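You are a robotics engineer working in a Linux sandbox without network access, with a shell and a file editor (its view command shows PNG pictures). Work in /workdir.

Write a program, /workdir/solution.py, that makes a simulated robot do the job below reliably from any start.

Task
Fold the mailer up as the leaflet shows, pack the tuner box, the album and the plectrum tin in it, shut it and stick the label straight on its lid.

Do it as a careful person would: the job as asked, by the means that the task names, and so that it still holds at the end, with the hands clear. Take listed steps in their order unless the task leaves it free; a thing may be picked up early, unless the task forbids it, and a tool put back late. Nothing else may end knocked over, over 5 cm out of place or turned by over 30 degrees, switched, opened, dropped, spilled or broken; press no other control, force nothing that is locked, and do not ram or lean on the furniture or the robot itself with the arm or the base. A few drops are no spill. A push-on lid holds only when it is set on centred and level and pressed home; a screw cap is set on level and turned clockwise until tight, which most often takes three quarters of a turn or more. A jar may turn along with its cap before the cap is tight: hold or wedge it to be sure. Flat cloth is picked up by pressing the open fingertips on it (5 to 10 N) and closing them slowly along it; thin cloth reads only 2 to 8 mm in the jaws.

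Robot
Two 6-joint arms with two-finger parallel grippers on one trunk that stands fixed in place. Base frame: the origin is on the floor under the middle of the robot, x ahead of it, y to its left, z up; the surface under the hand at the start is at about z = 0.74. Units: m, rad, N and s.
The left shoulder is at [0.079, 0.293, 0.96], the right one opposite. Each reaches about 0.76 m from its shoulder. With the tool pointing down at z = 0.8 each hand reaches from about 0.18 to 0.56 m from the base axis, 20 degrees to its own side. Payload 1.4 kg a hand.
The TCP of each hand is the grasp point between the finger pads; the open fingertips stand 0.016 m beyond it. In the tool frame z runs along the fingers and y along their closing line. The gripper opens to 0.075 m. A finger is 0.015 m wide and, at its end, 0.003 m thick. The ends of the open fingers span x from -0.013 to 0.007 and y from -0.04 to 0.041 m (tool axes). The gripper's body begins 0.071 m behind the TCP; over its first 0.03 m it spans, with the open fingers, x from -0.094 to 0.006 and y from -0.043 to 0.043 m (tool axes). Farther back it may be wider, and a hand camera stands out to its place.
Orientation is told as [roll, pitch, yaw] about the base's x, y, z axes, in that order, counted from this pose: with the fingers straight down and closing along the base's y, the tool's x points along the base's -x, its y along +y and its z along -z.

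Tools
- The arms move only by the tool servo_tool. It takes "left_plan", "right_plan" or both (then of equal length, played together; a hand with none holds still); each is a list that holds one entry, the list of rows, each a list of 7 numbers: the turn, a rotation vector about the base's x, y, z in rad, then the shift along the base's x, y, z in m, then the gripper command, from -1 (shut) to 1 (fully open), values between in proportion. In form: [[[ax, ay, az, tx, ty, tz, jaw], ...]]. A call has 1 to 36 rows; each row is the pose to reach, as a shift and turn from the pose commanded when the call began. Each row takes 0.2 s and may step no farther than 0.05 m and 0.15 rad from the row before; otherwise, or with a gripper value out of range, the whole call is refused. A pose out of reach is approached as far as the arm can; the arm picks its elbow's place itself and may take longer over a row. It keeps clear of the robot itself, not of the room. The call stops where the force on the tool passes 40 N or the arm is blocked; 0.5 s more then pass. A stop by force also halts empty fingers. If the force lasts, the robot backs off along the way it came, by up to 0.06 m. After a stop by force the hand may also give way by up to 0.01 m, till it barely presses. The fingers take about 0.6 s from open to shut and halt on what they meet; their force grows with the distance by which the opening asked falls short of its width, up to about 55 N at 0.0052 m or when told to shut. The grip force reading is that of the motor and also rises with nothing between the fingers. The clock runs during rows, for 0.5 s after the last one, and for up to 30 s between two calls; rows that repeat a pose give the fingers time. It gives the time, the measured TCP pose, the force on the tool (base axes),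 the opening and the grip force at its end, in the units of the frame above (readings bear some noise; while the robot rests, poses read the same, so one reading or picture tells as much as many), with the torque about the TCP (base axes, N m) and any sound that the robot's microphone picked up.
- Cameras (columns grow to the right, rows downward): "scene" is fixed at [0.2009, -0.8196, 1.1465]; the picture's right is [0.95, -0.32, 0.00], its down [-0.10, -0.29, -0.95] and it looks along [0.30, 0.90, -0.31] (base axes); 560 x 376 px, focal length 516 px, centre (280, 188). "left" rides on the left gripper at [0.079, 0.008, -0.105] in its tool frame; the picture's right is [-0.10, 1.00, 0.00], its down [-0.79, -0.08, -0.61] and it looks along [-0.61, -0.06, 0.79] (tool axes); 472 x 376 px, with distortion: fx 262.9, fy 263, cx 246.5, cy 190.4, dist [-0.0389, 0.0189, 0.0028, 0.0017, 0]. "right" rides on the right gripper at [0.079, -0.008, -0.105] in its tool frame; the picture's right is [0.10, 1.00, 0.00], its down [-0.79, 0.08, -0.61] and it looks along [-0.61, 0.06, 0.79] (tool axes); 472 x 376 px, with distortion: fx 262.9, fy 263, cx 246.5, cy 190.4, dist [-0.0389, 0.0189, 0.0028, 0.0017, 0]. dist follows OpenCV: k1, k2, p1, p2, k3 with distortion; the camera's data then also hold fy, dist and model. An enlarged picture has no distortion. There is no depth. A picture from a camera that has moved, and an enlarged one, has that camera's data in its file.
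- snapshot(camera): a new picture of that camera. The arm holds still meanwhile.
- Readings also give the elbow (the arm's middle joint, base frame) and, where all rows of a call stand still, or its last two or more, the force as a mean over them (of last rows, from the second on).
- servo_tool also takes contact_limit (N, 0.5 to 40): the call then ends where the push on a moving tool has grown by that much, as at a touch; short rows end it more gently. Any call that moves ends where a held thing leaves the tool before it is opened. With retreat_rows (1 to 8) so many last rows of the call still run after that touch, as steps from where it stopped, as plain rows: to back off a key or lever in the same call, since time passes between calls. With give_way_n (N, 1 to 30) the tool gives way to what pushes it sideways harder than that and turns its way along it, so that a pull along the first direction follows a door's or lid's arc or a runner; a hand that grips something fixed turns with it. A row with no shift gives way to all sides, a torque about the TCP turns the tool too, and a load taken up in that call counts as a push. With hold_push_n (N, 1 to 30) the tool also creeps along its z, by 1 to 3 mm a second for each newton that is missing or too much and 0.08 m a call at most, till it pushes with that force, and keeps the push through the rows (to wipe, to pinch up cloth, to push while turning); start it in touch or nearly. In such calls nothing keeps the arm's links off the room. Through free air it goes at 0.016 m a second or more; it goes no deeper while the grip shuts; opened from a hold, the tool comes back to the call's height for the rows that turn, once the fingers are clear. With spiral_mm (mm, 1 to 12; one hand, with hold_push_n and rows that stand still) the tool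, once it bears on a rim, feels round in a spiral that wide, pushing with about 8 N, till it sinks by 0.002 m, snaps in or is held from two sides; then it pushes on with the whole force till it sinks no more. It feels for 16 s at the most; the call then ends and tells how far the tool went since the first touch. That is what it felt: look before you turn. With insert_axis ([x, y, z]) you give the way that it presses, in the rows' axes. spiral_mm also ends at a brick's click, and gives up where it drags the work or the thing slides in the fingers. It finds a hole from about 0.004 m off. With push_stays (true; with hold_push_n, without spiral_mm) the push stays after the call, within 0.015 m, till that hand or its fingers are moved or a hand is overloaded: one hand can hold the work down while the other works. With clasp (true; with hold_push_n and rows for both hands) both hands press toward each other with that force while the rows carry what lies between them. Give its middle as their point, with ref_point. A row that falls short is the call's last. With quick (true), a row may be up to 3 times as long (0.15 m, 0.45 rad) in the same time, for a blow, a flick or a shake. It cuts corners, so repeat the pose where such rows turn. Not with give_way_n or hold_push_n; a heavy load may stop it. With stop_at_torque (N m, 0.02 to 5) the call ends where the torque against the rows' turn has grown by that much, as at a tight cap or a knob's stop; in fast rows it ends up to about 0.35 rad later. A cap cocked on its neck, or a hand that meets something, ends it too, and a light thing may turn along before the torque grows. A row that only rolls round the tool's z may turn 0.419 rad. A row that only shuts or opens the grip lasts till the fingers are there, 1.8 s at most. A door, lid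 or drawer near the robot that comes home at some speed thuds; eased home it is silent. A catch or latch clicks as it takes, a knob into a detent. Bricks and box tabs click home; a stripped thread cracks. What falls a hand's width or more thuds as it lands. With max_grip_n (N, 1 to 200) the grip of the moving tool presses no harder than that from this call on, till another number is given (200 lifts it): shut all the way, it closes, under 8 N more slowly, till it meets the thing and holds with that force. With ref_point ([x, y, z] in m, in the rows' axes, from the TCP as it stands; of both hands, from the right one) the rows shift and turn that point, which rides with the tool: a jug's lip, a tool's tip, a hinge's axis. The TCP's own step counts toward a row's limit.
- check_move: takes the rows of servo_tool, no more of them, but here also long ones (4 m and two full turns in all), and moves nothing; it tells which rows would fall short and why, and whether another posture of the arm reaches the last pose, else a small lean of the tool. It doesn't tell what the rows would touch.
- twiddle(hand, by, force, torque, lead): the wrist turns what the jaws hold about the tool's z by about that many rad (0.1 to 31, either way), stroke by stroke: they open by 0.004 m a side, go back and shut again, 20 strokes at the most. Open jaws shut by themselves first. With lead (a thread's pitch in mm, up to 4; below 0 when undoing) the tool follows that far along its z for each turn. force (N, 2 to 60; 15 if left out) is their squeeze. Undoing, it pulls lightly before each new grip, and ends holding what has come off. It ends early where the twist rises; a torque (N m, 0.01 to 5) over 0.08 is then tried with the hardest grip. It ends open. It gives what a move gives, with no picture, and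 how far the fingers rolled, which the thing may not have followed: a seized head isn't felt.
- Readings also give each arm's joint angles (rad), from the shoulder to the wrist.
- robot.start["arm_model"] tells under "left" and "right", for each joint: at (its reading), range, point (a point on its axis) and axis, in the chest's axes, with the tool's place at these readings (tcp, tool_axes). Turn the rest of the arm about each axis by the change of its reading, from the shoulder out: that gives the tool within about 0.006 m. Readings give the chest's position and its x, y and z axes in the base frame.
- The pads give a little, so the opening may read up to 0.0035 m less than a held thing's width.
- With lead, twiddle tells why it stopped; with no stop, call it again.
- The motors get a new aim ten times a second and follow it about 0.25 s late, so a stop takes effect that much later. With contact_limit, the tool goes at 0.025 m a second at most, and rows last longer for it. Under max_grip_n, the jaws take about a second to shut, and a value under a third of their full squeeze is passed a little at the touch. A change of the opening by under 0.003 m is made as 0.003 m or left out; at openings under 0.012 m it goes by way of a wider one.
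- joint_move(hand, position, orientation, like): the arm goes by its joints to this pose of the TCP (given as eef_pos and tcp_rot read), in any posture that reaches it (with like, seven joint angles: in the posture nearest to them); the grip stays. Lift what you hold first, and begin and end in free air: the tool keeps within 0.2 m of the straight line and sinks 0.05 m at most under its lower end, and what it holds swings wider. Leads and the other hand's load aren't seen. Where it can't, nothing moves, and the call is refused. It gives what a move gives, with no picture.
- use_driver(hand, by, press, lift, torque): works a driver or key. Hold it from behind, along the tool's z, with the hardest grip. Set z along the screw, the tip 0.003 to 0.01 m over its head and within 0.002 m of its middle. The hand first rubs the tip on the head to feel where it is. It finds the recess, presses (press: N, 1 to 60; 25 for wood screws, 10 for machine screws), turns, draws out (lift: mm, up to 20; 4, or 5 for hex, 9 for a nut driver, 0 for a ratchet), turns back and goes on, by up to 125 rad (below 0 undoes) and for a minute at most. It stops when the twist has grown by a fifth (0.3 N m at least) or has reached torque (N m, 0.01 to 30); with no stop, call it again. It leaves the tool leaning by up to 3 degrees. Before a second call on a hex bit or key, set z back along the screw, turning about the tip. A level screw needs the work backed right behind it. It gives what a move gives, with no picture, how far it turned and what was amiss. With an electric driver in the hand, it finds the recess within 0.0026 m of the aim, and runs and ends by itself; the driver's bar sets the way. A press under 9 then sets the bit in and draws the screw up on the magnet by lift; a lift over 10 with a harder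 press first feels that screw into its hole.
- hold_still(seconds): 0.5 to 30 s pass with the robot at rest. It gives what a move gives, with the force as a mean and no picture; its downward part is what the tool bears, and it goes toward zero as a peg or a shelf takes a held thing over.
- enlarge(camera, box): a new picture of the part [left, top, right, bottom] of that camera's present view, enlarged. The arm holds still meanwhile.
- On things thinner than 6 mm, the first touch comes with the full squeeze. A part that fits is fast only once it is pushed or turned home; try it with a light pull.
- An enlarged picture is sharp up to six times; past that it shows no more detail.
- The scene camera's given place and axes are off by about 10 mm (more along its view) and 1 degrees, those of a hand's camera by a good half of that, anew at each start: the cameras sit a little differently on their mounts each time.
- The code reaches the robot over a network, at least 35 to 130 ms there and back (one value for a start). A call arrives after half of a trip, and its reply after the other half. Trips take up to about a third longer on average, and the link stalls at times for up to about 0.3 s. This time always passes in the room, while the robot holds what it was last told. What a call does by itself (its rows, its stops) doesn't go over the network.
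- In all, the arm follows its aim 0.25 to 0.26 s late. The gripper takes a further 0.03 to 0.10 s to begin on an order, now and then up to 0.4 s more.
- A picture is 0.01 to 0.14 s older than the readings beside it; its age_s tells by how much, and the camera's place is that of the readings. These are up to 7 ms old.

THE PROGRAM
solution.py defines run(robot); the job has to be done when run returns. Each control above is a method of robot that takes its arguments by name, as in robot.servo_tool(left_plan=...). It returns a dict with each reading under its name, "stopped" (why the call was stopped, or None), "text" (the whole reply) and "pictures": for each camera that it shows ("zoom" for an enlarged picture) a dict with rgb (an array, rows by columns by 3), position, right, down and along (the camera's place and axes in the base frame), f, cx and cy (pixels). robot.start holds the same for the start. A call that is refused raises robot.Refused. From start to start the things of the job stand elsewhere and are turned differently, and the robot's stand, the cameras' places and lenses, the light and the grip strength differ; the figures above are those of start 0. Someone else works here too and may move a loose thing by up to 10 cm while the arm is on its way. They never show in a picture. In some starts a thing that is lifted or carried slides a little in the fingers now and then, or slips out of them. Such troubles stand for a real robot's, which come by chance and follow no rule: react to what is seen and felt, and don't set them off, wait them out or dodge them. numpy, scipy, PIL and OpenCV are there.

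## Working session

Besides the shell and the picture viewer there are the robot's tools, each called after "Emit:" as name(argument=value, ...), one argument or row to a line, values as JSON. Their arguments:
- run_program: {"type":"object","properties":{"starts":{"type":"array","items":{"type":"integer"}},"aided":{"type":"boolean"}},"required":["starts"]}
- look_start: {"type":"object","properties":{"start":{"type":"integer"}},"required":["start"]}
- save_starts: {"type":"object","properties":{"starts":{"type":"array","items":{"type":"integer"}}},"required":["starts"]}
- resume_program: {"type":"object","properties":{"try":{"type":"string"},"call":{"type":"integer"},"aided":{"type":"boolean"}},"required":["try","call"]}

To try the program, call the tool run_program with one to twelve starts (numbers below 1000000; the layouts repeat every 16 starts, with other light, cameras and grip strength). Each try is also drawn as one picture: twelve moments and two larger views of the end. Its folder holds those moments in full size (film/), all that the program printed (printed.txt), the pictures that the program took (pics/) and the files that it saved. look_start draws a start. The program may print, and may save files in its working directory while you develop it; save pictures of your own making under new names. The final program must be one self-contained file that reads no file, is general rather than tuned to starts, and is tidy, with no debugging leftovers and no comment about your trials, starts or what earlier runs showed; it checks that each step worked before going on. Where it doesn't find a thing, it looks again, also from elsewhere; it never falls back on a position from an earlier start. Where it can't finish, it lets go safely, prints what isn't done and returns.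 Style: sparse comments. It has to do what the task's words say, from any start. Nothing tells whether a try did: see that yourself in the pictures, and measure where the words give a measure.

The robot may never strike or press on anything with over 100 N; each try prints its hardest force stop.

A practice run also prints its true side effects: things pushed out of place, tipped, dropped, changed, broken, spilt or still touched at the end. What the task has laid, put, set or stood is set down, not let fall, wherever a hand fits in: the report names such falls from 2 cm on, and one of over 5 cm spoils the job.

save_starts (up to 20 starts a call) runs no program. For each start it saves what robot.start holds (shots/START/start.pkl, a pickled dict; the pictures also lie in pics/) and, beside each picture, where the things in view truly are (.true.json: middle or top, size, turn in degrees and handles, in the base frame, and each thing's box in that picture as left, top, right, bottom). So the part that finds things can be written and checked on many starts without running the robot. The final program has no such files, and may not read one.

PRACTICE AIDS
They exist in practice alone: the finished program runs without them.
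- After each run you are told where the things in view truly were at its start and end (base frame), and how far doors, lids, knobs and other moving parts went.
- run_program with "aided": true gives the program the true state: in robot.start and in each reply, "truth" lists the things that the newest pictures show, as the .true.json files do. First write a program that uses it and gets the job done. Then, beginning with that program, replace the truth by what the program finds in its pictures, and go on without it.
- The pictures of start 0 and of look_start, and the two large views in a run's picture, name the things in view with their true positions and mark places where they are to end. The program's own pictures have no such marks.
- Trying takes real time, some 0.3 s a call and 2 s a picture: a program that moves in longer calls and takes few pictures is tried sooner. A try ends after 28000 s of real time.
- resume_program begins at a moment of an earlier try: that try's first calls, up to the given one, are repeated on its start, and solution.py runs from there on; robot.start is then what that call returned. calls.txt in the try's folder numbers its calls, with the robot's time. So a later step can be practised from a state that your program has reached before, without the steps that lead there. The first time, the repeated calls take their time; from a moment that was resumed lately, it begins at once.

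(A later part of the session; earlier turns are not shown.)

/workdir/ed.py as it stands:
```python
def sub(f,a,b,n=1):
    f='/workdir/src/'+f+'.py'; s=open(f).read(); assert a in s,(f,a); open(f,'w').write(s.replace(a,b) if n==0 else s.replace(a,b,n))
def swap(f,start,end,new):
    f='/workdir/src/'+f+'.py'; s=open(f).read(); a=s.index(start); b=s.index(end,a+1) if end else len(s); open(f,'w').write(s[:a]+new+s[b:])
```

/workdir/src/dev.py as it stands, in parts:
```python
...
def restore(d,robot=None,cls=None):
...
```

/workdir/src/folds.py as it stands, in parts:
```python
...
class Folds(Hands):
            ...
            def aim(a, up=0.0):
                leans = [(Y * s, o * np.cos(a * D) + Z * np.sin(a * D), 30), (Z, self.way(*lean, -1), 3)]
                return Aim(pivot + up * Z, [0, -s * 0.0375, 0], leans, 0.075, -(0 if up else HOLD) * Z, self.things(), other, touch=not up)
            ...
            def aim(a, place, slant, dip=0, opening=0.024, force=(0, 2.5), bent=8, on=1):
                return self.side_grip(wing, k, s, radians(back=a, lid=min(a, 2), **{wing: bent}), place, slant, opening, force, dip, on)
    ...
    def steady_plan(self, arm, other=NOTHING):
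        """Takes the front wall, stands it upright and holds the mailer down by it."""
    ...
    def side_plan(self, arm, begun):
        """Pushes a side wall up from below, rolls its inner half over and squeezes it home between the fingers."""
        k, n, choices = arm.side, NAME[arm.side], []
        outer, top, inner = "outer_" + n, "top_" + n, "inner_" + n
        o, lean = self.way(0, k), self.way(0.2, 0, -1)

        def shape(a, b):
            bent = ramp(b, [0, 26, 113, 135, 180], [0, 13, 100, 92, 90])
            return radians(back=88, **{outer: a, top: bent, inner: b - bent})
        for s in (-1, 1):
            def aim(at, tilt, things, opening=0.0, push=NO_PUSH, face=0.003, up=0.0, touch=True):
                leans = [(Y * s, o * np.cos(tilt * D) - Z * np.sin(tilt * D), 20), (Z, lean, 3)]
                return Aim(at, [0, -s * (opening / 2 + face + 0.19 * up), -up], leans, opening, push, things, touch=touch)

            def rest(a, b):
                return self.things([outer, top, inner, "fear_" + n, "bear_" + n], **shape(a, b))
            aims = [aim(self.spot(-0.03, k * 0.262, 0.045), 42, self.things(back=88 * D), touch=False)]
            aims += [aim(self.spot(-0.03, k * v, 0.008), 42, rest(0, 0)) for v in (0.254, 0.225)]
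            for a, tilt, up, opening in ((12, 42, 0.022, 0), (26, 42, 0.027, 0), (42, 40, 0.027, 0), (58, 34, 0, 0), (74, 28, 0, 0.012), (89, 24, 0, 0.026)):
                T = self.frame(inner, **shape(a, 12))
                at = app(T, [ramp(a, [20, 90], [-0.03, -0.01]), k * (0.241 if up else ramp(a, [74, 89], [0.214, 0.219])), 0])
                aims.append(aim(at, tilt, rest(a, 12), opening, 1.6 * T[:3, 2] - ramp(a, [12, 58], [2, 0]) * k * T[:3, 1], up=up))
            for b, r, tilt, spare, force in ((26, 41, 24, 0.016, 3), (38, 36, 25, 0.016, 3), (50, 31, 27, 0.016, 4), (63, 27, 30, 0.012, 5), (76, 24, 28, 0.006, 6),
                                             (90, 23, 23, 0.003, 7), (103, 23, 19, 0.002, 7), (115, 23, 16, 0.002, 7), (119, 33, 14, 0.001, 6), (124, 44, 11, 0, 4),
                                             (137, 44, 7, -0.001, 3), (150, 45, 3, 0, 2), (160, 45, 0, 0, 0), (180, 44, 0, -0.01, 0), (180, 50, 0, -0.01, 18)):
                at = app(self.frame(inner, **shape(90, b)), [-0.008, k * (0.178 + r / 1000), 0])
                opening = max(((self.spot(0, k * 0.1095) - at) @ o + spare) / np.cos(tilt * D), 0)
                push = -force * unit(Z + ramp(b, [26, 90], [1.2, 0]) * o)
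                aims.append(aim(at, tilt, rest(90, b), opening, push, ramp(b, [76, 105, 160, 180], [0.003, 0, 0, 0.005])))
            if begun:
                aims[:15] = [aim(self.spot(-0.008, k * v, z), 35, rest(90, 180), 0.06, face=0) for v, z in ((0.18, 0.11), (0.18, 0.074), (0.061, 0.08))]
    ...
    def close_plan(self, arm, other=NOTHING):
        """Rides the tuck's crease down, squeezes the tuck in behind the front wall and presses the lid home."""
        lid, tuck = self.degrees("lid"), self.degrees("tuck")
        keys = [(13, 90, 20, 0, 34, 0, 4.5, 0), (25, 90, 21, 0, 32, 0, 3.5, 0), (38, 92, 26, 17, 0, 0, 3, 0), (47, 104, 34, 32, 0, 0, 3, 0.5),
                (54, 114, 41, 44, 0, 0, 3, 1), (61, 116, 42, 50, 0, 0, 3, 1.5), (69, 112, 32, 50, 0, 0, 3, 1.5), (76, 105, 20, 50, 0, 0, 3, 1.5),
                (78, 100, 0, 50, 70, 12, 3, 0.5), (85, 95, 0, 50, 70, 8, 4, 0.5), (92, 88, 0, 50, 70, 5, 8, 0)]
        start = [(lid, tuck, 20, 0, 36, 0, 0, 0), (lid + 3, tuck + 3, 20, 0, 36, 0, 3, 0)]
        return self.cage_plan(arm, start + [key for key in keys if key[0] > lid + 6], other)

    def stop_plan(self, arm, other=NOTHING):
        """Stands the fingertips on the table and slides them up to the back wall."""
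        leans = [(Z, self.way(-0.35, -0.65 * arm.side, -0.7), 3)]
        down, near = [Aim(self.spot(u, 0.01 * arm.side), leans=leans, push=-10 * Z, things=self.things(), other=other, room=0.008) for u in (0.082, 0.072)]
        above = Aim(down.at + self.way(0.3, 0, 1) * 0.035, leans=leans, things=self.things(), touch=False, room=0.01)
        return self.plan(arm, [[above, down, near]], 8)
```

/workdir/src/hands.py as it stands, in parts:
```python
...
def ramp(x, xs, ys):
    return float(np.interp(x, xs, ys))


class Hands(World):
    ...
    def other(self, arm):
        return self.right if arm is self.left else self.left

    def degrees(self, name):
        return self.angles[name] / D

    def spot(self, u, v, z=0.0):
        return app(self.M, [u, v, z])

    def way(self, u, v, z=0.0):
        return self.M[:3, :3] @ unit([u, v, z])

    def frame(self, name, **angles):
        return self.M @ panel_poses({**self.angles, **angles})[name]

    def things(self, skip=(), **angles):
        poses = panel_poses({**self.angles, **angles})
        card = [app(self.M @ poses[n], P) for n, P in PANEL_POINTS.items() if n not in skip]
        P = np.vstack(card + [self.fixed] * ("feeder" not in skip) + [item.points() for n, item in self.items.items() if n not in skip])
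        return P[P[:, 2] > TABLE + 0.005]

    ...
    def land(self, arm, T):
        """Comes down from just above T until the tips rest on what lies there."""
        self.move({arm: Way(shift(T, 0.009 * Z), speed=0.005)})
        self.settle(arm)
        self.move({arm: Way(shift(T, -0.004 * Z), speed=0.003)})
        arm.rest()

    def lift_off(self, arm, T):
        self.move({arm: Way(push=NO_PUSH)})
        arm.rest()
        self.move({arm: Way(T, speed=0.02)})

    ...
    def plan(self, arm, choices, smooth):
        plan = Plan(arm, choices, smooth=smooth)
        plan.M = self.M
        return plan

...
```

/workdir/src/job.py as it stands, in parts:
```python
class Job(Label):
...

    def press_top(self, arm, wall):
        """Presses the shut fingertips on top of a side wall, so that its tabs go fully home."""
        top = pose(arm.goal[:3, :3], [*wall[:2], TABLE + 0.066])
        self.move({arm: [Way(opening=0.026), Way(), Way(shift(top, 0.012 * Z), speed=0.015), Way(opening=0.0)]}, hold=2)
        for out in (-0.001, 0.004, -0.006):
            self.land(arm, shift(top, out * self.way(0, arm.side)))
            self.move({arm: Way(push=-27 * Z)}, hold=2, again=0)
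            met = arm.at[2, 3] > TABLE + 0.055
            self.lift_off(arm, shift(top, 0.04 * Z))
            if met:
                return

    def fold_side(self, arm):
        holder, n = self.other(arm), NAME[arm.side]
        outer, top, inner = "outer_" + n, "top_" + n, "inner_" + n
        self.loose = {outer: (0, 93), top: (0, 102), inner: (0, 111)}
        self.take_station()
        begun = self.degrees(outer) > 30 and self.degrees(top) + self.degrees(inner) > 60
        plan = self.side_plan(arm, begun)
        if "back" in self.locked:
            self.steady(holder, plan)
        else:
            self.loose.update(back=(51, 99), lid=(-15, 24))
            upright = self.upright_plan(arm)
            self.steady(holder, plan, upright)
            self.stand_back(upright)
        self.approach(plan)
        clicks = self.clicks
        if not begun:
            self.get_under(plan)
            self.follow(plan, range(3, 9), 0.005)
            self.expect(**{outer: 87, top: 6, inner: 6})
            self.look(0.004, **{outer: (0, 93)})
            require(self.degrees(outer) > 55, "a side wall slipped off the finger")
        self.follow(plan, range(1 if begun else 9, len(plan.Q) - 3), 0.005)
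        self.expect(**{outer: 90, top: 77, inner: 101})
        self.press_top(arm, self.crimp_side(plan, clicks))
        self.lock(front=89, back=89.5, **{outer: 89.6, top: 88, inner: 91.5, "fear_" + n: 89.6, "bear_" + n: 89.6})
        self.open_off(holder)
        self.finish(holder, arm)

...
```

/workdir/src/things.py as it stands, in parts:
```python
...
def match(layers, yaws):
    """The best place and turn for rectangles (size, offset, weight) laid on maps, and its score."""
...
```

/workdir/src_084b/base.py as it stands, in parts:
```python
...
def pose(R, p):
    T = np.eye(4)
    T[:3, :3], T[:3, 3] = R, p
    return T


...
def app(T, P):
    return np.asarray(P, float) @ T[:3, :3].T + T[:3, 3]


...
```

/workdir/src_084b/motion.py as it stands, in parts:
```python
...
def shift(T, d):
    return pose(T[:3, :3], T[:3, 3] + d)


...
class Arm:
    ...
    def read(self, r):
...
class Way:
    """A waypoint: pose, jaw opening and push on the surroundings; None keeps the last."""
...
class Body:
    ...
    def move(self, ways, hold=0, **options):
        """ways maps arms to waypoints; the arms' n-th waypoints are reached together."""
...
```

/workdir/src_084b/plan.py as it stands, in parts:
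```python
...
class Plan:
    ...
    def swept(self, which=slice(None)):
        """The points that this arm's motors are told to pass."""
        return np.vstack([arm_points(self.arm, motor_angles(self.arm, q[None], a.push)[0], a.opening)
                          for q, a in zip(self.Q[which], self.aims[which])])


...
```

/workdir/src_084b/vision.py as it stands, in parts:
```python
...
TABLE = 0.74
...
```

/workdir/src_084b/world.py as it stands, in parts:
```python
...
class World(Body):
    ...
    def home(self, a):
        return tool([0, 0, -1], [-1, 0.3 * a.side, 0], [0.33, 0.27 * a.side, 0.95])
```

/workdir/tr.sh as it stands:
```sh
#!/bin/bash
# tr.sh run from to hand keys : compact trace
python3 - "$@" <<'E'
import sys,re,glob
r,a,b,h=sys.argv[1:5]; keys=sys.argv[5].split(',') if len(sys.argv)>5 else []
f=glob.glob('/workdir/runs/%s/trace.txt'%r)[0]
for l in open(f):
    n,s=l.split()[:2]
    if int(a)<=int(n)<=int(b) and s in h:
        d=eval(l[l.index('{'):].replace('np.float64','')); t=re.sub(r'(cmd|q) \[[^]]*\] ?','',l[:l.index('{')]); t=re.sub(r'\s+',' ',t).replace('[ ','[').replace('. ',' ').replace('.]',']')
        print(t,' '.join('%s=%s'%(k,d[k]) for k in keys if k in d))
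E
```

```bash
cd /workdir; cp -r src /tmp/src_096; python3 - <<'E'
exec(open('/workdir/ed.py').read())
swap('folds',"            aims = [aim(self.spot(-0.03, k * 0.262, 0.045), 42,","            for b, r, tilt, spare, force in",
'''            aims = [aim(self.spot(-0.03, k * (edge + 0.021), 0.045), 46, self.things(back=88 * D), touch=False)]
            aims += [aim(self.spot(-0.03, k * (edge + v), 0.008), 48, rest(0, curl)) for v in (0.013, -0.018)]
            # While the edge rides on the finger, a flat finger lifts the whole wall; a steep one would only curl it.
            for a, tilt, opening in ((12, 54, 0), (26, 56, 0), (42, 52, 0), (58, 43, 0), (74, 33, 0.012), (89, 24, 0.026)):
                T, up = self.frame(inner, **shape(a, curl + 12)), 0.023 * (a + curl + 12 < 101 - tilt)
                at = app(T, [ramp(a, [20, 90], [-0.03, -0.01]), k * (0.241 if up else ramp(a, [58, 89], [0.216, 0.222])), 0])
                aims.append(aim(at, tilt, rest(a, curl + 12), opening, 1.6 * T[:3, 2] - ramp(a, [12, 58], [1, 0]) * k * T[:3, 1], up=up))
''')
sub('folds',"""        o, lean = self.way(0, k), self.way(0.2, 0, -1)
""","""        o, lean = self.way(0, k), self.way(0.2, 0, -1)
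        curl = min(self.degrees(top) + self.degrees(inner), 50)
        edge = 0.176 + 0.065 * np.cos(curl * D)
""")
E
cat > /tmp/sp.py <<'E'
exec(open('/workdir/lib.py').read())
for r in sys.argv[1:]:
    for st,side in (('s08','left'),('s09','right')):
        b=restore(pickle.load(open(f'/workdir/runs/{r}/{st}.state','rb'))); arm=b.arms[side]
        t=time.time(); p=b.side_plan(arm,False); h=b.steady_plan(b.other(arm),p.swept())
        o=b.way(0,arm.side)
        tl=[np.degrees(np.arctan2(-T[:3,2]@o,-T[2,2])) for T in p.poses[:10]]
        print(r,side,p.choice,np.round(p.costs[:12]).astype(int),'tilt',np.round(tl).astype(int),'hold',np.round(h.costs).astype(int),'q4',(p.Q[4]/D).round().astype(int),'curl %.0f'%(b.degrees('top_'+side[0])+b.degrees('inner_'+side[0])))
E
python3 /tmp/sp.py 096_start70 096_start71 096_start80 096_start84 096_start89 096_start91 096_start92 095_start77 095_start78
```

```text
096_start70 left 1 [5 6 6 7 7 7 5 3 2 2 2 2] tilt [45 46 48 52 54 51 42 33 25 24] hold [1 8 0 1] q4 [-14  32 128  16  34  -6] curl -1
096_start70 right 0 [5 6 6 7 8 7 5 3 2 2 2 2] tilt [45 46 48 52 54 51 42 33 25 24] hold [2 2 0 1] q4 [ -9  28 136   6  35   4] curl -1
096_start71 left 1 [5 6 6 7 7 6 5 3 2 2 2 2] tilt [45 46 48 52 54 51 42 32 25 24] hold [1 1 0 0] q4 [-14  33 126  17  34  -7] curl -2
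096_start71 right 0 [5 6 6 7 8 7 5 3 2 1 2 2] tilt [45 46 48 52 54 51 42 33 25 24] hold [5 8 2 1] q4 [-10  28 139   4  36   6] curl -4
096_start80 left 1 [5 6 6 7 7 7 5 3 2 2 2 2] tilt [45 45 48 52 54 51 42 33 25 24] hold [5 5 2 2] q4 [-14  33 127  19  34  -9] curl -0
096_start80 right 0 [5 6 6 7 8 7 5 3 2 1 2 2] tilt [45 46 48 52 54 51 42 33 25 24] hold [9 8 5 3] q4 [ -9  27 138   9  36   3] curl 1
096_start84 left 1 [5 6 6 7 7 7 5 3 2 2 2 2] tilt [45 46 48 52 54 51 42 33 25 24] hold [2 2 0 0] q4 [-14  33 126  16  34  -6] curl -2
096_start84 right 0 [5 6 6 7 8 7 5 3 2 2 2 2] tilt [46 46 48 52 54 51 42 33 25 24] hold [7 6 4 3] q4 [-10  26 140   2  36   7] curl -0
096_start89 left 1 [5 6 6 7 7 7 5 3 2 2 2 2] tilt [45 45 48 52 54 51 42 33 25 24] hold [4 4 1 1] q4 [-14  33 127  17  34  -7] curl -2
096_start89 right 0 [5 6 6 7 8 7 5 3 2 1 2 2] tilt [45 46 48 52 54 51 42 33 25 24] hold [6 6 2 2] q4 [ -9  28 138   7  36   4] curl -2
096_start91 left 1 [5 6 6 7 7 7 5 3 2 2 2 2] tilt [45 46 48 52 54 51 42 33 25 24] hold [4 4 1 1] q4 [-12  33 126  16  34  -6] curl -2
    plan steady_plan l 2 [ 5 14  2  1]
096_start91 right 0 [5 6 6 7 8 7 5 3 2 1 2 2] tilt [45 46 48 52 54 51 42 33 25 24] hold [ 5 14  2  1] q4 [-11  28 137  11  35   0] curl -2
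096_start92 left 1 [5 6 6 7 7 7 5 3 2 2 2 2] tilt [45 46 48 52 54 51 42 32 25 24] hold [3 3 1 1] q4 [-14  34 125  20  34  -8] curl -2
096_start92 right 0 [5 6 6 7 8 7 5 3 2 1 2 2] tilt [45 46 48 52 54 51 42 33 25 24] hold [3 3 0 1] q4 [ -9  28 137   8  36   4] curl -2
095_start77 left 1 [5 6 6 7 7 7 5 3 2 2 2 2] tilt [45 45 48 52 54 51 42 32 25 24] hold [5 4 1 1] q4 [-15  33 126  20  34  -9] curl -2
095_start77 right 0 [5 6 6 7 8 7 5 3 2 1 2 2] tilt [45 46 48 52 54 51 42 33 25 24] hold [7 8 4 2] q4 [ -9  27 139   8  36   3] curl -3
095_start78 left 1 [5 6 6 7 7 7 5 3 2 2 2 2] tilt [45 46 48 52 54 51 42 32 25 24] hold [2 1 0 0] q4 [-14  33 126  18  34  -7] curl -2
095_start78 right 0 [5 6 6 7 8 7 5 3 2 1 2 2] tilt [46 46 48 52 54 51 42 33 25 24] hold [ 7 12  4  3] q4 [ -9  27 138   2  36   7] curl -1
```

```bash
cd /workdir; python3 - <<'E'
exec(open('/workdir/ed.py').read())
sub('folds',"curl = min(self.degrees(top) + self.degrees(inner), 50)","curl = np.clip(self.degrees(top) + self.degrees(inner), 0, 50)")
swap('job',"    def press_top(self, arm, wall):","    def fold_side(self, arm):",
'''    def press_top(self, arm, wall):
        """Presses the shut fingertips on top of a side wall, near its inner edge, so that its tabs go fully home."""
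        top = pose(arm.goal[:3, :3], [*wall[:2], TABLE + 0.066])

        def press(inward):
            T = shift(top, inward * self.way(0, -arm.side))
            self.land(arm, T)
            self.move({arm: Way(push=-8 * Z)}, hold=1)
            met = arm.at[2, 3] > TABLE + 0.057
            if met:
                self.move({arm: Way(push=-27 * Z)}, hold=2, again=0)
            self.lift_off(arm, shift(T, 0.02 * Z))
            return met
        self.move({arm: [Way(opening=0.026), Way(), Way(shift(top, 0.012 * Z), speed=0.015), Way(opening=0.0)]}, hold=2)
        press(0.007 if press(0.0025) else -0.002)

''')
E
grep -n "" runs/096_start80/log.txt | cut -c1-200 | tail -32
```

```text
59:     item album 1.0552967 0.91
60:  look 558 3 share 0.65 moved [0. 0.] 0.0 err [3.1 2.3] -0.4 top_l 88/93.2(0.9) inner_l 91/86.2(0.1) top_r 88/79.6(0.8)
61:== 12 pack the album | call 558 t 1186 | (0.360 0.016 -3) tuner [ -2 -42  12] -90/0 album [ -2 -37  29] -89/0
62:     item plectrum tin 1.1602072 0.62
63:    plan put_plan l 0 [ 0  0  0 29]
64:     item plectrum tin 1.0304339 0.51
65:  look 585 3 share 0.66 moved [-0.  0.] 0.0 err [3.  2.5] -0.4 top_l 88/93.2(0.9) inner_l 91/86.2(0.1) top_r 88/79.6(0.8)
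66:== 13 pack the plectrum tin | call 585 t 1237 | (0.360 0.016 -3) tuner [ -2 -42  12] -90/0 album [ -2 -37  29] -89/0 plect [ 1 49 11] -88/0
67:    sight 589 r 0.45 [-2.   0.   2.1]
68:  look 602 3 share 0.56 moved [-1.  1.] 0.7 err [-0.2  2.8] 0.3 inner_l 91/86.3(0.0) top_r 88/79.7(0.0) inner_r 91/99.6(0.0)
69:  look 614 3 share 0.69 moved [ 5. -2.] -1.3 err [2.5 1.9] -0.0 lid -2/-1.1(0.3) tuck 67/66.5(1.0) top_l 88/93.0(0.9) inner_l 91/86.4(0.0) top_r 88/79.7(0.8) inner_r 91/99.5(0.0)
70:== 14 fold the tuck flap | call 614 t 1297 | (0.365 0.013 -6) tuner [ -3 -43  12] -89/0 album [ -2 -37  29] -88/0 plect [ 0 49 11] -88/0
71:  look 627 3 share 0.68 moved [3. 0.] 0.1 err [2.  2.1] 0.2 lid 2/1.5(0.6) tuck 86/84.2(0.9) top_l 88/92.9(0.9) inner_l 91/86.4(0.0) top_r 88/79.8(0.8) inner_r 91/99.5(0.4)
72:== 15 crease the tuck flap | call 627 t 1337 | (0.368 0.010 -6) tuner [ -3 -43  12] -89/0 album [ -2 -37  29] -88/0 plect [-1 50 11] -88/0
73:  look 651 3 share 0.71 moved [ 2. -1.] 0.5 err [2.  1.4] 0.4 lid 0/-0.7(0.7) top_l 88/92.6(0.9) wing_l 94/92.3(0.8) top_r 88/79.9(0.8)
74:== 16 fold the left wing | call 651 t 1414 | (0.367 0.010 -7) tuner [ -2 -43  12] -89/0 album [ -1 -37  29] -88/0 plect [-1 49 11] -88/0
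75:  look 676 3 share 0.66 moved [0. 6.] -0.2 err [2.4 1.9] -0.4 lid -1/-1.1(0.6) top_l 88/92.4(0.9) inner_l 91/87.0(0.0) top_r 88/80.0(0.8) wing_r 94/93.4(0.7)
76:== 17 fold the right wing | call 676 t 1493 | (0.363 0.011 -5) tuner [ -2 -42  12] -89/0 album [ -2 -37  29] -89/0 plect [ 0 49 11] -89/0
77:  look 714 3 share 0.53 moved [-5. -1.] 0.5 err [0.8 2.6] 0.3 lid 50/47.6(0.8) tuck 85/83.9(0.7) top_l 88/92.2(0.4) inner_l 91/87.2(0.2) top_r 88/80.1(0.4) inner_r 91/99.1(0.2)
78:  FAILED: the lid isn't shut
79:  look 717 3 share 0.53 moved [0. 0.] 0.0 err [0.9 2.8] 0.3 lid 50/47.6(0.9) tuck 85/83.9(0.7) top_l 88/92.2(0.4) inner_l 91/87.2(0.4) top_r 88/80.1(0.4) inner_r 91/99.1(0.2)
80:    sight 721 r 0.58 [-3.1 -7.  -0.5]
81:  look 752 3 share 0.57 moved [0. 5.] -0.3 err [1.4 1.2] -0.6 lid 55/52.5(0.7) tuck 71/71.3(0.8) inner_l 91/87.4(0.0) top_r 88/80.3(0.3) inner_r 91/99.0(0.2)
82:  FAILED: the lid isn't shut
83:  look 755 3 share 0.59 moved [0. 0.] -0.0 err [1.4 1.4] -0.6 lid 55/52.5(0.7) tuck 71/71.3(0.7) inner_l 91/87.4(0.0) top_r 88/80.3(0.4) inner_r 91/99.0(0.2)
84:    sight 759 r 0.59 [-3.1 -6.1  0.7]
85:  look 788 3 share 0.56 moved [1. 6.] -0.2 err [1.1 1.3] 0.0 lid 56/53.7(0.7) tuck 70/70.7(0.8) top_r 88/80.4(0.4) inner_r 91/98.8(0.2)
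86:  FAILED: the lid isn't shut
87:  look 791 3 share 0.57 moved [0. 0.] 0.0 err [1.3 1.6] 0.1 lid 56/53.7(0.6) tuck 70/70.7(0.8) top_r 88/80.4(0.6) inner_r 91/98.8(0.2)
88:  look 826 3 share 0.55 moved [0. 3.] -0.5 err [0.7 0.6] -0.5 lid 56/54.0(0.5) tuck 70/71.0(0.8) top_r 88/80.4(0.3) inner_r 91/98.8(0.0)
89:  FAILED: the lid isn't shut
90:STOPPED at 17 shut the lid the lid isn't shut
```

```bash
cd /workdir; ./tr.sh 096_start80 680 712 lr box,back,lid,tuck,wing_l,wing_r,front | cut -c1-230; echo; grep -n "== 17\|== 18" runs/096_start84/log.txt | cut -c1-80
```

```text
681 r goal [82.1 -10 9 ] at [87.3 -9.2 9.5] push [0 0 0] F [-2.8 -0.8 0.5] w 0.0  box=[-1.3, -3.9, 0.2, 0.0] back=89.9 lid=-1.1 wing_r=93.4
682 r goal [82.1 -10 9 ] at [87.3 -9.2 8 ] push [0 0 0] F [-0.9 -0.4 0.8] w 0.0  box=[-1.3, -3.9, 0.2, 0.0] back=89.9 lid=-1.1 wing_r=93.4
683 r goal [82.1 -10 9 ] at [78.8 -11.9 6.2] push [0 0 0] F [-4.6 -0.8 0.8] w 0.0  box=[-1.3, -3.9, 0.2, 0.0] back=89.9 lid=-1.1 wing_r=93.4 front=89.0
684 r goal [82.1 -10 9 ] at [86.4 -8.4 7.1] push [0 0 0] F [1.8 0.2 -1.4] w 0.0  box=[-1.3, -3.9, 0.2, 0.0] back=89.9 lid=-1.1 wing_r=93.4
685 r goal [82.1 -10 -4 ] at [88.1 -7.7 1.3] push [0 0 0] F [-0.7 -0.9 1.9] w 0.0  box=[-1.3, -3.9, 0.2, 0.0] back=89.9 lid=-1.1 wing_r=93.4
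686 r goal [88.1 -7.7 1.3] at [84.2 -9.4 1.3] push [-1.5 0 -2 ] F [-4.7 -1.3 0.7] w 0.0  box=[-1.3, -3.9, 0.2, 0.0] back=89.9 lid=-1.1 wing_r=93.4
687 r goal [76 -7.7 1.3] at [73 -10.9 -2.7] push [-1.5 0 -2 ] F [6.2 -0.9 2.6] w 0.0  box=[-1.3, -3.9, 0.2, 0.0] back=89.9 lid=-1.1 wing_r=93.4 front=89.1
688 r goal [76 -7.7 1.3] at [73.9 -10.6 -1.1] push [-2.5 0 -10 ] F [5.4 -0 9.9] w 0.0  box=[-1.3, -3.9, 0.2, 0.0] back=89.9 lid=-1.1 wing_r=93.4 front=89.1
689 l goal [69.9 -1.9 227.4] at [69.4 -1.8 223.2] push [0 0 0] F [-4.1 2.3 -1 ] w 0.0364  box=[-1.3, -3.9, 0.2, 0.0] back=89.9 lid=-1.1 tuck=83.7 wing_l=92.2 wing_r=93.4
690 l goal [69.9 -1.9 227.4] at [70.9 -3.1 230.2] push [0 0 0] F [-3.6 1.5 -2.2] w 0.0364  box=[-1.3, -3.9, 0.2, 0.0] back=89.9 lid=-1.1 tuck=83.7 wing_l=92.2 wing_r=93.4
691 l goal [69.9 -1.9 227.4] at [67.5 -1.8 225.4] push [0 0 0] F [0.5 -0.8 0.4] w 0.0364  box=[-1.3, -3.9, 0.2, 0.0] back=89.9 lid=-1.1 tuck=83.7 wing_l=92.2 wing_r=93.4
693 l goal [69.6 -0.1 197.7] at [68.6 1.5 198.2] push [0 0 0] F [-1.1 0.2 0.9] w 0.0364  box=[-4.9, -2.1, 0.3, 0.0] back=89.9 lid=-1.1 tuck=84.3 wing_l=92.2 wing_r=93.4
694 l goal [62.6 -0.1 195.6] at [59.6 1.7 192 ] push [0 0 -3] F [2.8 -0.8 3.1] w 0.0364  box=[-4.9, -2.1, 0.3, 0.0] back=89.9 lid=2.9 tuck=99.8 wing_l=92.2 wing_r=93.4
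695 l goal [36.8 -0.1 188.3] at [32.4 2.5 179.6] push [0 0 -4.5] F [2.5 -2.1 3.1] w 0.0333  box=[-4.9, -2.1, 0.3, 0.0] back=91.2 lid=7.0 tuck=109.7 wing_l=92.2 wing_r=93.4
696 l goal [10.3 -0.1 175.2] at [18 1.9 173.3] push [0 0 -3.5] F [4 -0.9 3.4] w 0.0337  box=[-4.9, -2.1, 0.3, 0.0] back=91.2 lid=13.8 tuck=110.3 wing_l=92.2 wing_r=93.4
697 l goal [-15.9 -0.2 153.5] at [-13.6 2 153.4] push [0 0 -3] F [2.5 -0.3 2.7] w 0.0337  box=[-5.9, -2.1, 0.3, 0.0] back=91.2 lid=32.4 tuck=106.0 wing_l=92.2 wing_r=93.4
698 l goal [-23.1 -0.2 129 ] at [-24.6 1.8 130.3] push [0.5 -0 -3 ] F [0.7 -0.3 3.3] w 0.0418  box=[-5.9, -2.1, 0.3, 0.0] back=91.2 lid=42.9 tuck=111.9 wing_l=92.2 wing_r=93.4 front=89.3
699 l goal [-23.4 -0.2 109.4] at [-26.1 1.6 110.4] push [1 -0 -3] F [-0.4 -0.9 3.3] w 0.0493  box=[-4.8, -3.1, 0.3, 0.0] back=91.2 lid=50.6 tuck=118.3 wing_l=92.2 wing_r=93.4 front=89.4
700 l goal [-24.9 -0.2 95.9] at [-24.5 1.3 98.7] push [1.5 -0 -3 ] F [-1 0.3 3.7] w 0.053  box=[-4.8, -3.1, 0.3, 0.0] back=91.2 lid=54.7 tuck=122.8 wing_l=92.2 wing_r=93.4 front=89.4
701 l goal [-29.9 -0.2 87.7] at [-26.6 1.8 86.9] push [1.5 -0 -3 ] F [-3 0.6 5 ] w 0.0507  box=[-4.8, -3.1, 0.3, 0.0] back=91.2 lid=65.2 tuck=127.1 wing_l=92.2 wing_r=93.4 front=89.4
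702 l goal [-34 -0.1 81.6] at [-26 1.7 88.6] push [1.5 -0 -3 ] F [-4.6 2.3 8.9] w 0.051  box=[-4.8, -3.1, 0.3, 0.0] back=90.5 lid=65.6 tuck=126.8 wing_l=92.2 wing_r=93.4 front=89.4
703 l goal [-43.8 -0.2 76.1] at [-32.4 0.8 78.8] push [0.5 -0 -3 ] F [2.8 -1.2 1.9] w 0.07  box=[-4.8, -3.1, 0.3, 0.0] back=91.2 lid=69.9 tuck=105.7 wing_l=92.2 wing_r=93.3 front=89.4
704 l goal [-45.9 -0.1 69 ] at [-34.3 0.8 73.1] push [0.5 -0 -4 ] F [-1.3 2.3 6.2] w 0.07  box=[-4.8, -3.1, 0.3, 0.0] back=91.2 lid=77.6 tuck=99.9 wing_l=92.2 front=89.3
705 l goal [-46.7 -0.1 61.1] at [-35.8 -1 71.4] push [0 0 -8] F [-1.3 2.6 14.2] w 0.0697  box=[-4.8, -3.1, 0.3, 0.0] back=91.2 lid=81.9 tuck=96.3 wing_l=92.2 front=88.4
706 l goal [-46.7 -0.1 61.1] at [-36.9 0.2 69.2] push [0 0 0] F [-1.5 2.7 7 ] w 0.0697  box=[-4.8, -3.1, 0.3, 0.0] back=91.2 lid=82.4 tuck=96.0 wing_l=92.2 front=88.4
707 l goal [-46.7 -0.1 121.1] at [-43.1 1.5 121.4] push [0 0 0] F [0.5 -0.2 -0.5] w 0.07  box=[-5.8, -3.1, 0.3, 0.0] back=91.2 lid=48.3 tuck=84.3 wing_l=92.2 wing_r=93.3 front=89.2
708 l goal [-89.3 208.9 380.5] at [-93.8 210.7 382.3] push [0 0 0] F [0.4 -0.9 -1.9] w 0.07  box=[-5.8, -3.1, 0.3, 0.0] back=91.2 lid=47.6 wing_r=93.3 front=89.2
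709 r goal [72.5 -5.8 1.3] at [68.5 -9.5 -3.5] push [0 0 0] F [1.7 -0 -1.8] w 0.0  box=[-5.8, -3.1, 0.3, 0.0] back=91.2 lid=47.6 wing_r=93.3 front=89.2
710 r goal [88.6 -8.1 33.5] at [88.4 -7.4 27.9] push [0 0 0] F [0.1 0.3 0 ] w 0.0  box=[-5.8, -3.1, 0.3, 0.0] back=91.2 lid=47.6 wing_l=92.2 wing_r=93.3
711 r goal [-48.7 -243.1 380.4] at [-54.2 -245.6 383.1] push [0 0 0] F [1.2 1.1 2 ] w 0.0  box=[-5.8, -3.1, 0.3, 0.0] back=91.4 lid=47.6 tuck=83.9 wing_l=92.2 wing_r=93.3

89:== 17 fold the right wing | call 661 t 1433 | (0.379 0.020 -1) tuner [  4 -46
95:== 18 shut the lid | call 712 t 1528 | (0.382 0.020 -1) album [  4 -45  29] -
```

```bash
cd /workdir; ./tr.sh 096_start80 732 746 l box,back,lid,tuck,front | cut -c1-200; echo;  ./tr.sh 096_start84 685 700 lr box,back,lid,tuck,front | cut -c1-200
cat > /tmp/cl.py <<'E'
import glob,re,numpy as np,sys
for f in sorted(glob.glob('/workdir/runs/%s_*/trace.txt'%sys.argv[1])):
    L=open(f).read().split('\n'); out=[]
    for i,l in enumerate(L):
        m=re.match(r'(\d+) ([lr]) goal \[([^]]*)\] at \[([^]]*)\] cmd \[[^]]*\] push \[([^]]*)\] F \[([^]]*)\] w ([\d.]+)',l)
        if not m: continue
        g,a,p,F=[np.array(m[k].split(),float) for k in (3,4,5,6)]
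        if abs(p[2]+8)<0.1 and float(m[7])>0.065 and -60<g[0]<-30:
            s=''
            for l2 in L[i-5:i+3]:
                d=eval(l2[l2.index('{'):].replace('np.float64','')); s+=' %.0f/%.0f'%(d.get('lid',-1),d.get('tuck',-1))
            print(f.split('/')[-2],m[1],m[2],'err',(a-g).round(0),'Fz',F[2],'boxu',d.get('box',[0])[0],s)
E
python3 /tmp/cl.py '09[056]'
```

```text
732 l goal [-25.7 9 166.2] at [-28.7 11.3 161.1] push [0 0 0] F [0.3 0 1.2] w 0.036  box=[0.1, 5.5, -1.4, 0.0] back=91.0 lid=47.2 tuck=83.9 front=89.3
733 l goal [-25.7 9 166.2] at [-28 10.2 161.5] push [0 0 0] F [-0.4 0.8 -0.3] w 0.036  box=[0.1, 5.5, -1.4, 0.0] back=91.0 lid=47.2 tuck=83.9 front=89.3
734 l goal [-25.7 9 166.2] at [-25.4 8.5 166.5] push [0 0 0] F [0.1 0.8 -1.6] w 0.036  box=[0.1, 5.5, -1.4, 0.0] back=91.0 lid=47.2 tuck=83.9 front=89.3
736 l goal [-28.7 0.3 135 ] at [-31.6 1.9 132.4] push [0 0 0] F [-0.3 1.2 2.7] w 0.036  box=[1.2, 2.5, 0.2, 0.0] back=91.0 lid=50.5 tuck=83.9 front=89.3
737 l goal [-31.5 0.3 128.2] at [-37.2 4.6 119.6] push [0 0 -3] F [2.8 -1.4 0.4] w 0.036  box=[0.2, 2.5, 0.2, 0.0] back=91.0 lid=58.6 tuck=83.8 front=89.3
738 l goal [-25.7 0.3 94.6] at [-39.9 7.3 83.5] push [1.5 0 -3 ] F [-2 -0.2 4.4] w 0.0524  box=[1.1, 3.5, 0.2, 0.0] back=90.9 lid=73.8 tuck=89.8 front=90.5
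739 l goal [-30.7 0.3 86.3] at [-41.3 5.8 80.6] push [1.5 0 -3 ] F [-5.3 1.4 8.3] w 0.0503  box=[1.2, 2.5, 0.2, 0.0] back=91.2 lid=75.4 tuck=89.7 front=91.2
740 l goal [-34.8 0.3 80.2] at [-42 5.7 74.5] push [1.5 0 -3 ] F [-3.7 0.8 2.3] w 0.0496  box=[1.1, 3.5, 0.2, 0.0] back=90.9 lid=81.7 tuck=80.0 front=91.2
741 l goal [-44.6 0.3 74.7] at [-41.6 4.9 72.7] push [0.5 0 -3 ] F [2 -0.9 1 ] w 0.07  box=[1.1, 3.5, 0.2, 0.0] back=91.1 lid=79.7 tuck=78.9 front=91.0
742 l goal [-46.8 0.3 67.6] at [-42.5 4.4 68 ] push [0.5 0 -4 ] F [-1.7 2.8 6.2] w 0.07  box=[1.1, 3.5, 0.2, 0.0] back=91.2 lid=84.6 tuck=69.7 front=91.1
743 l goal [-47.5 0.3 59.7] at [-42.6 4.1 67.6] push [0 0 -8] F [-4.5 3.2 15.3] w 0.07  box=[1.1, 3.5, 0.2, 0.0] back=91.2 lid=86.1 tuck=59.0 front=91.2
744 l goal [-47.5 0.3 59.7] at [-43.3 5.5 66.1] push [0 0 0] F [-4.1 3.3 9.4] w 0.07  box=[1.2, 2.5, 0.2, 0.0] back=91.2 lid=86.2 tuck=58.3 front=91.2
745 l goal [-47.5 0.3 119.7] at [-43.6 3 120.2] push [0 0 0] F [0.2 0.9 -0.7] w 0.07  box=[1.2, 2.5, 0.2, 0.0] back=91.2 lid=52.7 tuck=71.3 front=91.1
746 l goal [-80.1 214.8 380.5] at [-84.2 215.4 382.5] push [0 0 0] F [-0 -1.1 -0.6] w 0.07  box=[1.2, 2.5, 0.2, 0.0] back=91.1 lid=52.8 front=90.8

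685 l goal [-30.5 -0.1 88 ] at [-37.3 3.6 81 ] push [1.5 -0 -3 ] F [-2.6 0.3 4.8] w 0.0511  box=[0.1, -0.7, -0.6, 0.0] back=91.0 lid=73.2 tuck=104.5 front=89.4
686 l goal [-34.6 -0.1 81.9] at [-38.4 4 78.2] push [1.5 -0 -3 ] F [-3.8 1.2 4.1] w 0.0511  box=[0.1, -0.7, -0.6, 0.0] back=90.8 lid=76.9 tuck=99.8 front=89.4
687 l goal [-44.5 -0.1 76.4] at [-40.9 4.7 73.3] push [0.5 -0 -3 ] F [2.7 -1.6 0.2] w 0.07  box=[-0.9, -0.7, -0.6, 0.0] back=90.8 lid=78.5 tuck=98.6 front=89.4
688 l goal [-46.6 -0.1 69.3] at [-42.7 4.7 64.3] push [0.5 -0 -4 ] F [-0.3 1.5 2.4] w 0.07  box=[-0.9, -0.7, -0.6, 0.0] back=91.1 lid=86.3 tuck=93.1 front=89.4
689 l goal [-47.3 -0.1 61.4] at [-43.1 4.1 60.1] push [0 0 -8] F [-2.2 1.8 9.3] w 0.07  box=[-0.9, -0.7, -0.6, 0.0] back=91.1 lid=91.0 tuck=88.6 front=89.2
690 l goal [-47.3 -0.1 61.4] at [-44 5 59.4] push [0 0 0] F [-1.7 1.6 1.7] w 0.07  box=[-0.9, -0.7, -0.6, 0.0] back=91.1 lid=91.0 tuck=88.6 front=89.2
691 l goal [-47.3 -0.1 121.4] at [-42 3.3 121.4] push [0 0 0] F [-0 0.8 -0.4] w 0.07  box=[-0.9, -0.7, -0.6, 0.0] back=91.1 lid=91.0 tuck=88.6 front=89.2
692 l goal [-75.8 210.4 380.5] at [-79.1 211.4 384.5] push [0 0 0] F [-0.3 -1.4 -0.9] w 0.07  box=[-0.9, -0.7, -0.6, 0.0] back=91.1 lid=91.0 tuck=88.6
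693 r goal [60.6 -8.5 -3 ] at [71.7 -11.6 -1 ] push [0 0 0] F [0.9 -1.1 0.5] w 0.0  box=[-0.9, -0.7, -0.6, 0.0] back=91.1 lid=91.0 tuck=88.6
694 r goal [92 -10 32.4] at [102.7 -4.8 60.3] push [0 0 0] F [-4.4 -1.2 0.3] w 0.0  box=[-1.9, -0.7, -0.6, 0.0] back=91.1 lid=91.0
696 r goal [-61.4 -243 380.5] at [-65 -243.6 383.2] push [0 0 0] F [1.1 1.1 1.4] w 0.0  box=[-1.9, -0.7, -0.6, 0.0]
700 l goal [-50 -0 90.5] at [-51.7 2.7 86.7] push [0 0 0] F [-1.9 2.7 0.4] w 0.0  box=[-2.2, 3.5, -0.3, 0.0] back=91.1 lid=91.0 tuck=88.6 front=89.2
090_start48 665 l err [8. 0. 1.] Fz 8.4 boxu -1.5  58/118 67/120 72/118 74/101 84/95 91/89 91/89 91/89
090_start50 659 l err [7. 1. 0.] Fz 7.8 boxu -1.3  60/116 68/114 74/112 74/101 84/95 91/89 91/89 90/90
090_start51 660 l err [9. 0. 6.] Fz 11.6 boxu -6.8  56/121 61/124 66/122 67/103 78/99 83/96 91/89 87/92
090_start52 1012 l err [12.  0. 11.] Fz 14.7 boxu -0.6  57/124 69/122 70/121 72/102 80/98 80/98 80/98 75/101
090_start53 737 l err [ 5.  2. -1.] Fz 7.6 boxu -3.2  58/114 68/113 74/110 73/101 84/95 91/89 91/89 90/89
090_start55 708 l err [9. 3. 0.] Fz 8.9 boxu 3.1  61/111 69/111 75/106 75/101 86/94 91/89 91/89 86/93
090_start56 663 l err [ 7.  2. -1.] Fz 8.5 boxu -2.7  58/117 69/116 73/113 73/101 85/94 91/89 91/89 91/89
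090_start57 632 l err [10.  2. -1.] Fz 9.1 boxu -0.3  60/116 68/118 72/117 73/101 86/94 91/89 91/89 90/89
090_start58 594 l err [ 7.  2. -2.] Fz 7.5 boxu -0.4  57/116 69/112 74/108 74/101 84/95 91/89 91/89 91/89
090_start60 771 l err [ 6.  2. -2.] Fz 8.5 boxu -4.3  58/114 68/116 73/113 73/101 86/94 91/89 91/89 91/89
090_start61 657 l err [10.  3.  0.] Fz 10.0 boxu -1.2  56/120 66/123 69/122 69/102 81/97 91/89 91/89 90/89
095_start56 655 l err [ 7.  2. -1.] Fz 8.2 boxu -4.7  56/119 66/118 72/115 72/102 84/95 91/89 91/89 91/89
095_start59 728 l err [9. 0. 1.] Fz 9.0 boxu -2.4  71/118 71/118 71/118 74/101 85/94 91/89 91/89 91/89
095_start65 630 l err [13. -3.  7.] Fz 13.4 boxu -4.3  57/122 61/129 62/134 64/116 77/110 82/106 82/105 78/99
095_start66 623 l err [ 9.  2. -0.] Fz 9.7 boxu -2.3  61/116 69/117 72/116 73/101 84/95 91/89 91/89 90/89
095_start67 663 l err [10. -0.  1.] Fz 7.9 boxu -3.6  54/126 61/128 65/127 70/105 84/95 91/89 91/89 90/89
095_start68 783 l err [7. 3. 0.] Fz 10.5 boxu 0.9  64/119 72/117 72/117 76/100 87/93 91/89 91/89 84/95
095_start69 661 l err [8. 1. 1.] Fz 9.0 boxu -4.0  66/122 66/122 70/121 71/102 86/94 91/89 91/89 90/90
095_start77 689 l err [12.  1.  8.] Fz 16.4 boxu -4.1  66/119 69/124 72/124 72/103 81/97 85/94 86/93 74/101
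095_start78 601 l err [ 5.  3. -2.] Fz 8.9 boxu -2.7  59/113 70/109 75/104 75/100 85/94 91/89 91/89 88/92
095_start79 649 l err [ 8.  2. -2.] Fz 8.1 boxu -2.1  57/120 68/118 71/116 72/102 83/96 91/89 91/89 91/89
096_start70 628 l err [9. 4. 0.] Fz 13.4 boxu 0.7  59/120 73/117 76/116 77/100 87/92 91/89 91/89 76/100
096_start79 685 l err [ 6.  2. -2.] Fz 7.3 boxu -4.2  59/117 68/117 73/115 74/100 83/96 91/89 91/89 91/89
096_start80 705 l err [11. -1. 10.] Fz 14.2 boxu -5.8  55/123 65/127 66/127 70/106 78/100 82/96 82/96 48/84
096_start80 743 l err [5. 4. 8.] Fz 15.3 boxu 1.2  74/90 75/90 82/80 80/79 85/70 86/59 86/58 53/71
096_start80 779 l err [5. 4. 8.] Fz 16.6 boxu 0.1  73/91 77/88 81/81 81/78 85/70 86/58 86/58 54/71
096_start80 817 l err [5. 5. 8.] Fz 16.5 boxu 0.4  64/72 80/80 82/78 80/78 85/68 86/58 86/57 54/71
096_start84 689 l err [ 4.  4. -1.] Fz 9.3 boxu -0.9  62/109 73/104 77/100 78/99 86/93 91/89 91/89 91/89
096_start86 668 l err [9. 1. 1.] Fz 9.1 boxu -0.3  60/116 71/114 74/112 75/100 86/94 91/89 91/89 87/92
096_start87 716 l err [ 8.  6. -1.] Fz 10.0 boxu -2.4  59/117 69/116 74/114 74/100 85/94 91/89 91/89 91/89
096_start89 675 l err [ 6.  5. -3.] Fz 9.5 boxu -5.3  57/119 67/120 71/119 72/102 78/99 91/89 91/89 85/94
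096_start90 646 l err [ 5.  2. -3.] Fz 9.3 boxu -3.2  59/114 70/111 75/107 76/100 85/94 91/89 91/89 91/89
096_start91 711 l err [7. 2. 0.] Fz 9.9 boxu -2.0  58/120 71/117 75/115 75/101 85/94 91/89 91/89 91/89
096_start92 733 l err [6. 2. 0.] Fz 10.6 boxu -5.4  58/119 70/118 74/117 76/100 80/98 91/91 91/91 87/92
```

```bash
cd /workdir; python3 - <<'E'
exec(open('/workdir/ed.py').read())
sub('folds',"(78, 100, 0, 50, 70, 12, 3, 0.5), (85, 95, 0, 50, 70, 8, 4, 0.5), (92, 88, 0, 50, 70, 5, 8, 0)]","(78, 100, 0, 48, 72, 3, 3, 0), (85, 95, 0, 46, 72, -5, 4, -0.5), (92, 88, 0, 46, 72, -8, 9, -0.5)]")
E
cat > /tmp/cp.py <<'E'
exec(open('/workdir/lib.py').read())
for r in sys.argv[1:]:
    b=restore(pickle.load(open(f'/workdir/runs/{r}/s17.state','rb'))); pairs=[]
    for arm in (b.left,b.right):
        stop=b.stop_plan(b.other(arm)); plan=b.close_plan(arm,stop.swept(slice(1,2))); pairs.append((plan,b.stop_plan(stop.arm,plan.swept())))
    p,s=min(pairs,key=lambda p:p[0].cost+p[1].cost)
    print(r,p.arm.name,np.round(p.costs).astype(int),np.round(s.costs).astype(int),[round(float(np.degrees(np.arcsin(abs(T[2,1]))))) for T in p.poses[-5:]])
E
python3 /tmp/cp.py 096_start80 096_start84 095_start65 095_start77 | grep -v "^    plan"; grep -n "" runs/096_start95/log.txt | cut -c1-220 | sed -n '1,14p;48,90p'
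```

```text
096_start80 left [0 0 0 0 0 0 0 0 0 0 0 0 0 0] [0 0 0] [17, 10, 3, 5, 8]
096_start84 left [0 0 0 0 0 0 0 0 0 0 0 0 0 0] [0 0 0] [17, 10, 3, 5, 8]
095_start65 left [0 0 0 0 0 0 0 0 0 0 0 0 0 0] [0 0 0] [17, 10, 3, 5, 8]
095_start77 left [0 0 0 0 0 0 0 0 0 0 0 0 0 0] [0 0 0] [17, 10, 3, 5, 8]
1:== 1 find the blank | call 30 t 52 | (0.325 -0.094 -20)
2:     item tuner box 0.9831637 0.64
3:     item album 1.032726 0.67
4:     item plectrum tin 1.112634 0.72
5:     label 1.6553159
6:     labelfit 0.94 [ 0.  -0.4 61.   0.7]
7:== 2 find the things | call 44 t 97 | (0.325 -0.094 -20)
8:     item tuner box 1.0862315 0.41
9:     item tuner box 1.0227904 0.42
10:     item plectrum tin 1.1023011 0.55
11:  !! call 79 stopped: stopped in row 1 (left hand): the held thing left the tool; the commanded pose is now the measured one
12:     item plectrum tin 1.1687899 0.7
13:     item album 1.0273305 0.87
14:     item album 1.0923969 0.7
48:  look 458 3 share 0.72 moved [2. 0.] 0.6 err [ 0.3 -0.7] 0.6 top_l 88/93.5(0.9) inner_l 91/85.9(0.1) outer_r 90/None(0.7) top_r 88/92.2(0.8) inner_r 91/None(0.2)
49:== 10 lock the right side | call 458 t 1045 | (0.360 0.026 1)
50:     item tuner box 1.0127615 0.42
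51:    plan put_plan l 0 [ 0  0  0 20]
52:     item tuner box 1.1297431 0.82
53:  look 485 3 share 0.69 moved [ 0. -0.] 0.0 err [ 0.4 -1. ] 0.6 top_l 88/93.4(0.9) inner_l 91/85.9(0.1) top_r 88/92.2(0.8)
54:== 11 pack the tuner box | call 485 t 1095 | (0.360 0.026 1) tuner [ -3 -44  12] 89/0
55:     item album 1.0851973 0.71
56:  !! call 499 stopped: stopped in row 1 (left hand): the held thing left the tool; the commanded pose is now the measured one
57:     item album 1.0717257 0.6
58:     item album 1.0528841 0.71
59:     item album 1.0489099 0.88
60:  look 531 3 share 0.69 moved [-0. -0.] 0.0 err [ 0.4 -1.1] 0.7 top_l 88/93.4(0.9) inner_l 91/85.9(0.1) top_r 88/92.2(0.8)
61:== 12 pack the album | call 531 t 1182 | (0.360 0.026 1) tuner [ -2 -44  12] -90/0 album [ -3 -45  29] -86/0
62:     item plectrum tin 1.0626161 0.45
63:  !! call 536 left hand out of reach, approached as far as the arm can: row 3 (row 3: the arm would meet the robot's body; short by 0.006 m and 0.017 rad)
64:  !! call 537 left hand out of reach, approached as far as the arm can: row 1 (row 1: the arm would meet the robot's body; short by 0.006 m and 0.035 rad)
65:     item plectrum tin 1.112258 0.78
66:     item plectrum tin 1.0918338 0.49
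67:     item plectrum tin 1.1748273 0.74
68:    plan grip_plan l 0 [42 40]
69:  !! call 560 left hand out of reach, approached as far as the arm can: row 11 (row 11: the arm would meet the robot's body; short by 0.009 m and 0.07 rad)
70:  !! call 561 left hand out of reach, approached as far as the arm can: row 8 (row 8: the arm would meet the robot's body; short by 0.006 m and 0.017 rad)
71:  !! call 562 left hand out of reach, approached as far as the arm can: row 8 (row 8: the arm would meet the robot's body; short by 0.006 m and 0.017 rad)
72:  FAILED: the way was blocked
73:  look 570 3 share 0.69 moved [0. 0.] -0.0 err [ 0.5 -1. ] 0.6 top_l 88/93.4(0.9) inner_l 91/85.9(0.1) top_r 88/92.2(0.8)
74:    plan grip_plan l 0 [42 40]
75:     item plectrum tin 1.1694976 0.59
76:  !! call 576 left hand out of reach, approached as far as the arm can: row 2 (row 2: the arm would meet the robot's body; short by 0.007 m and 0.035 rad)
77:  !! call 577 left hand out of reach, approached as far as the arm can: row 2 (row 2: the arm would meet the robot's body; short by 0.003 m and 0.017 rad)
78:     item plectrum tin 1.1552165 0.83
79:    plan grip_plan l 1 [34 38]
80:     item plectrum tin 0.75710285 0.16
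81:    plan grip_plan l 1 [ 90 260]
82:  !! call 588 left hand out of reach, approached as far as the arm can: row 18 (row 18: the arm would meet the robot's body; short by 0.015 m and 0.105 rad)
83:  !! call 589 left hand out of reach, approached as far as the arm can: row 7 (row 7: the arm would meet the robot's body; short by 0.017 m and 0.07 rad)
84:  !! call 590 left hand out of reach, approached as far as the arm can: row 7 (row 7: the arm would meet the robot's body; short by 0.007 m and 0.035 rad)
85:  FAILED: the way was blocked
86:  look 597 3 share 0.73 moved [-0. -0.] 0.1 err [ 0.3 -1.1] 0.7 top_l 88/93.4(0.9) inner_l 91/85.9(0.1) top_r 88/92.2(0.8)
87:    plan grip_plan l 1 [134 261]
88:  !! call 598 left hand out of reach, approached as far as the arm can: row 27 (row 27: the arm would meet the robot's body; short by 0.012 m and 0.052 rad)
89:  !! call 599 left hand out of reach, approached as far as the arm can: row 8 (row 8: the arm would meet the robot's body; short by 0.012 m and 0.052 rad)
90:  !! call 600 left hand out of reach, approached as far as the arm can: row 8 (row 8: the arm would meet the robot's body; short by 0.015 m and 0.052 rad)
```

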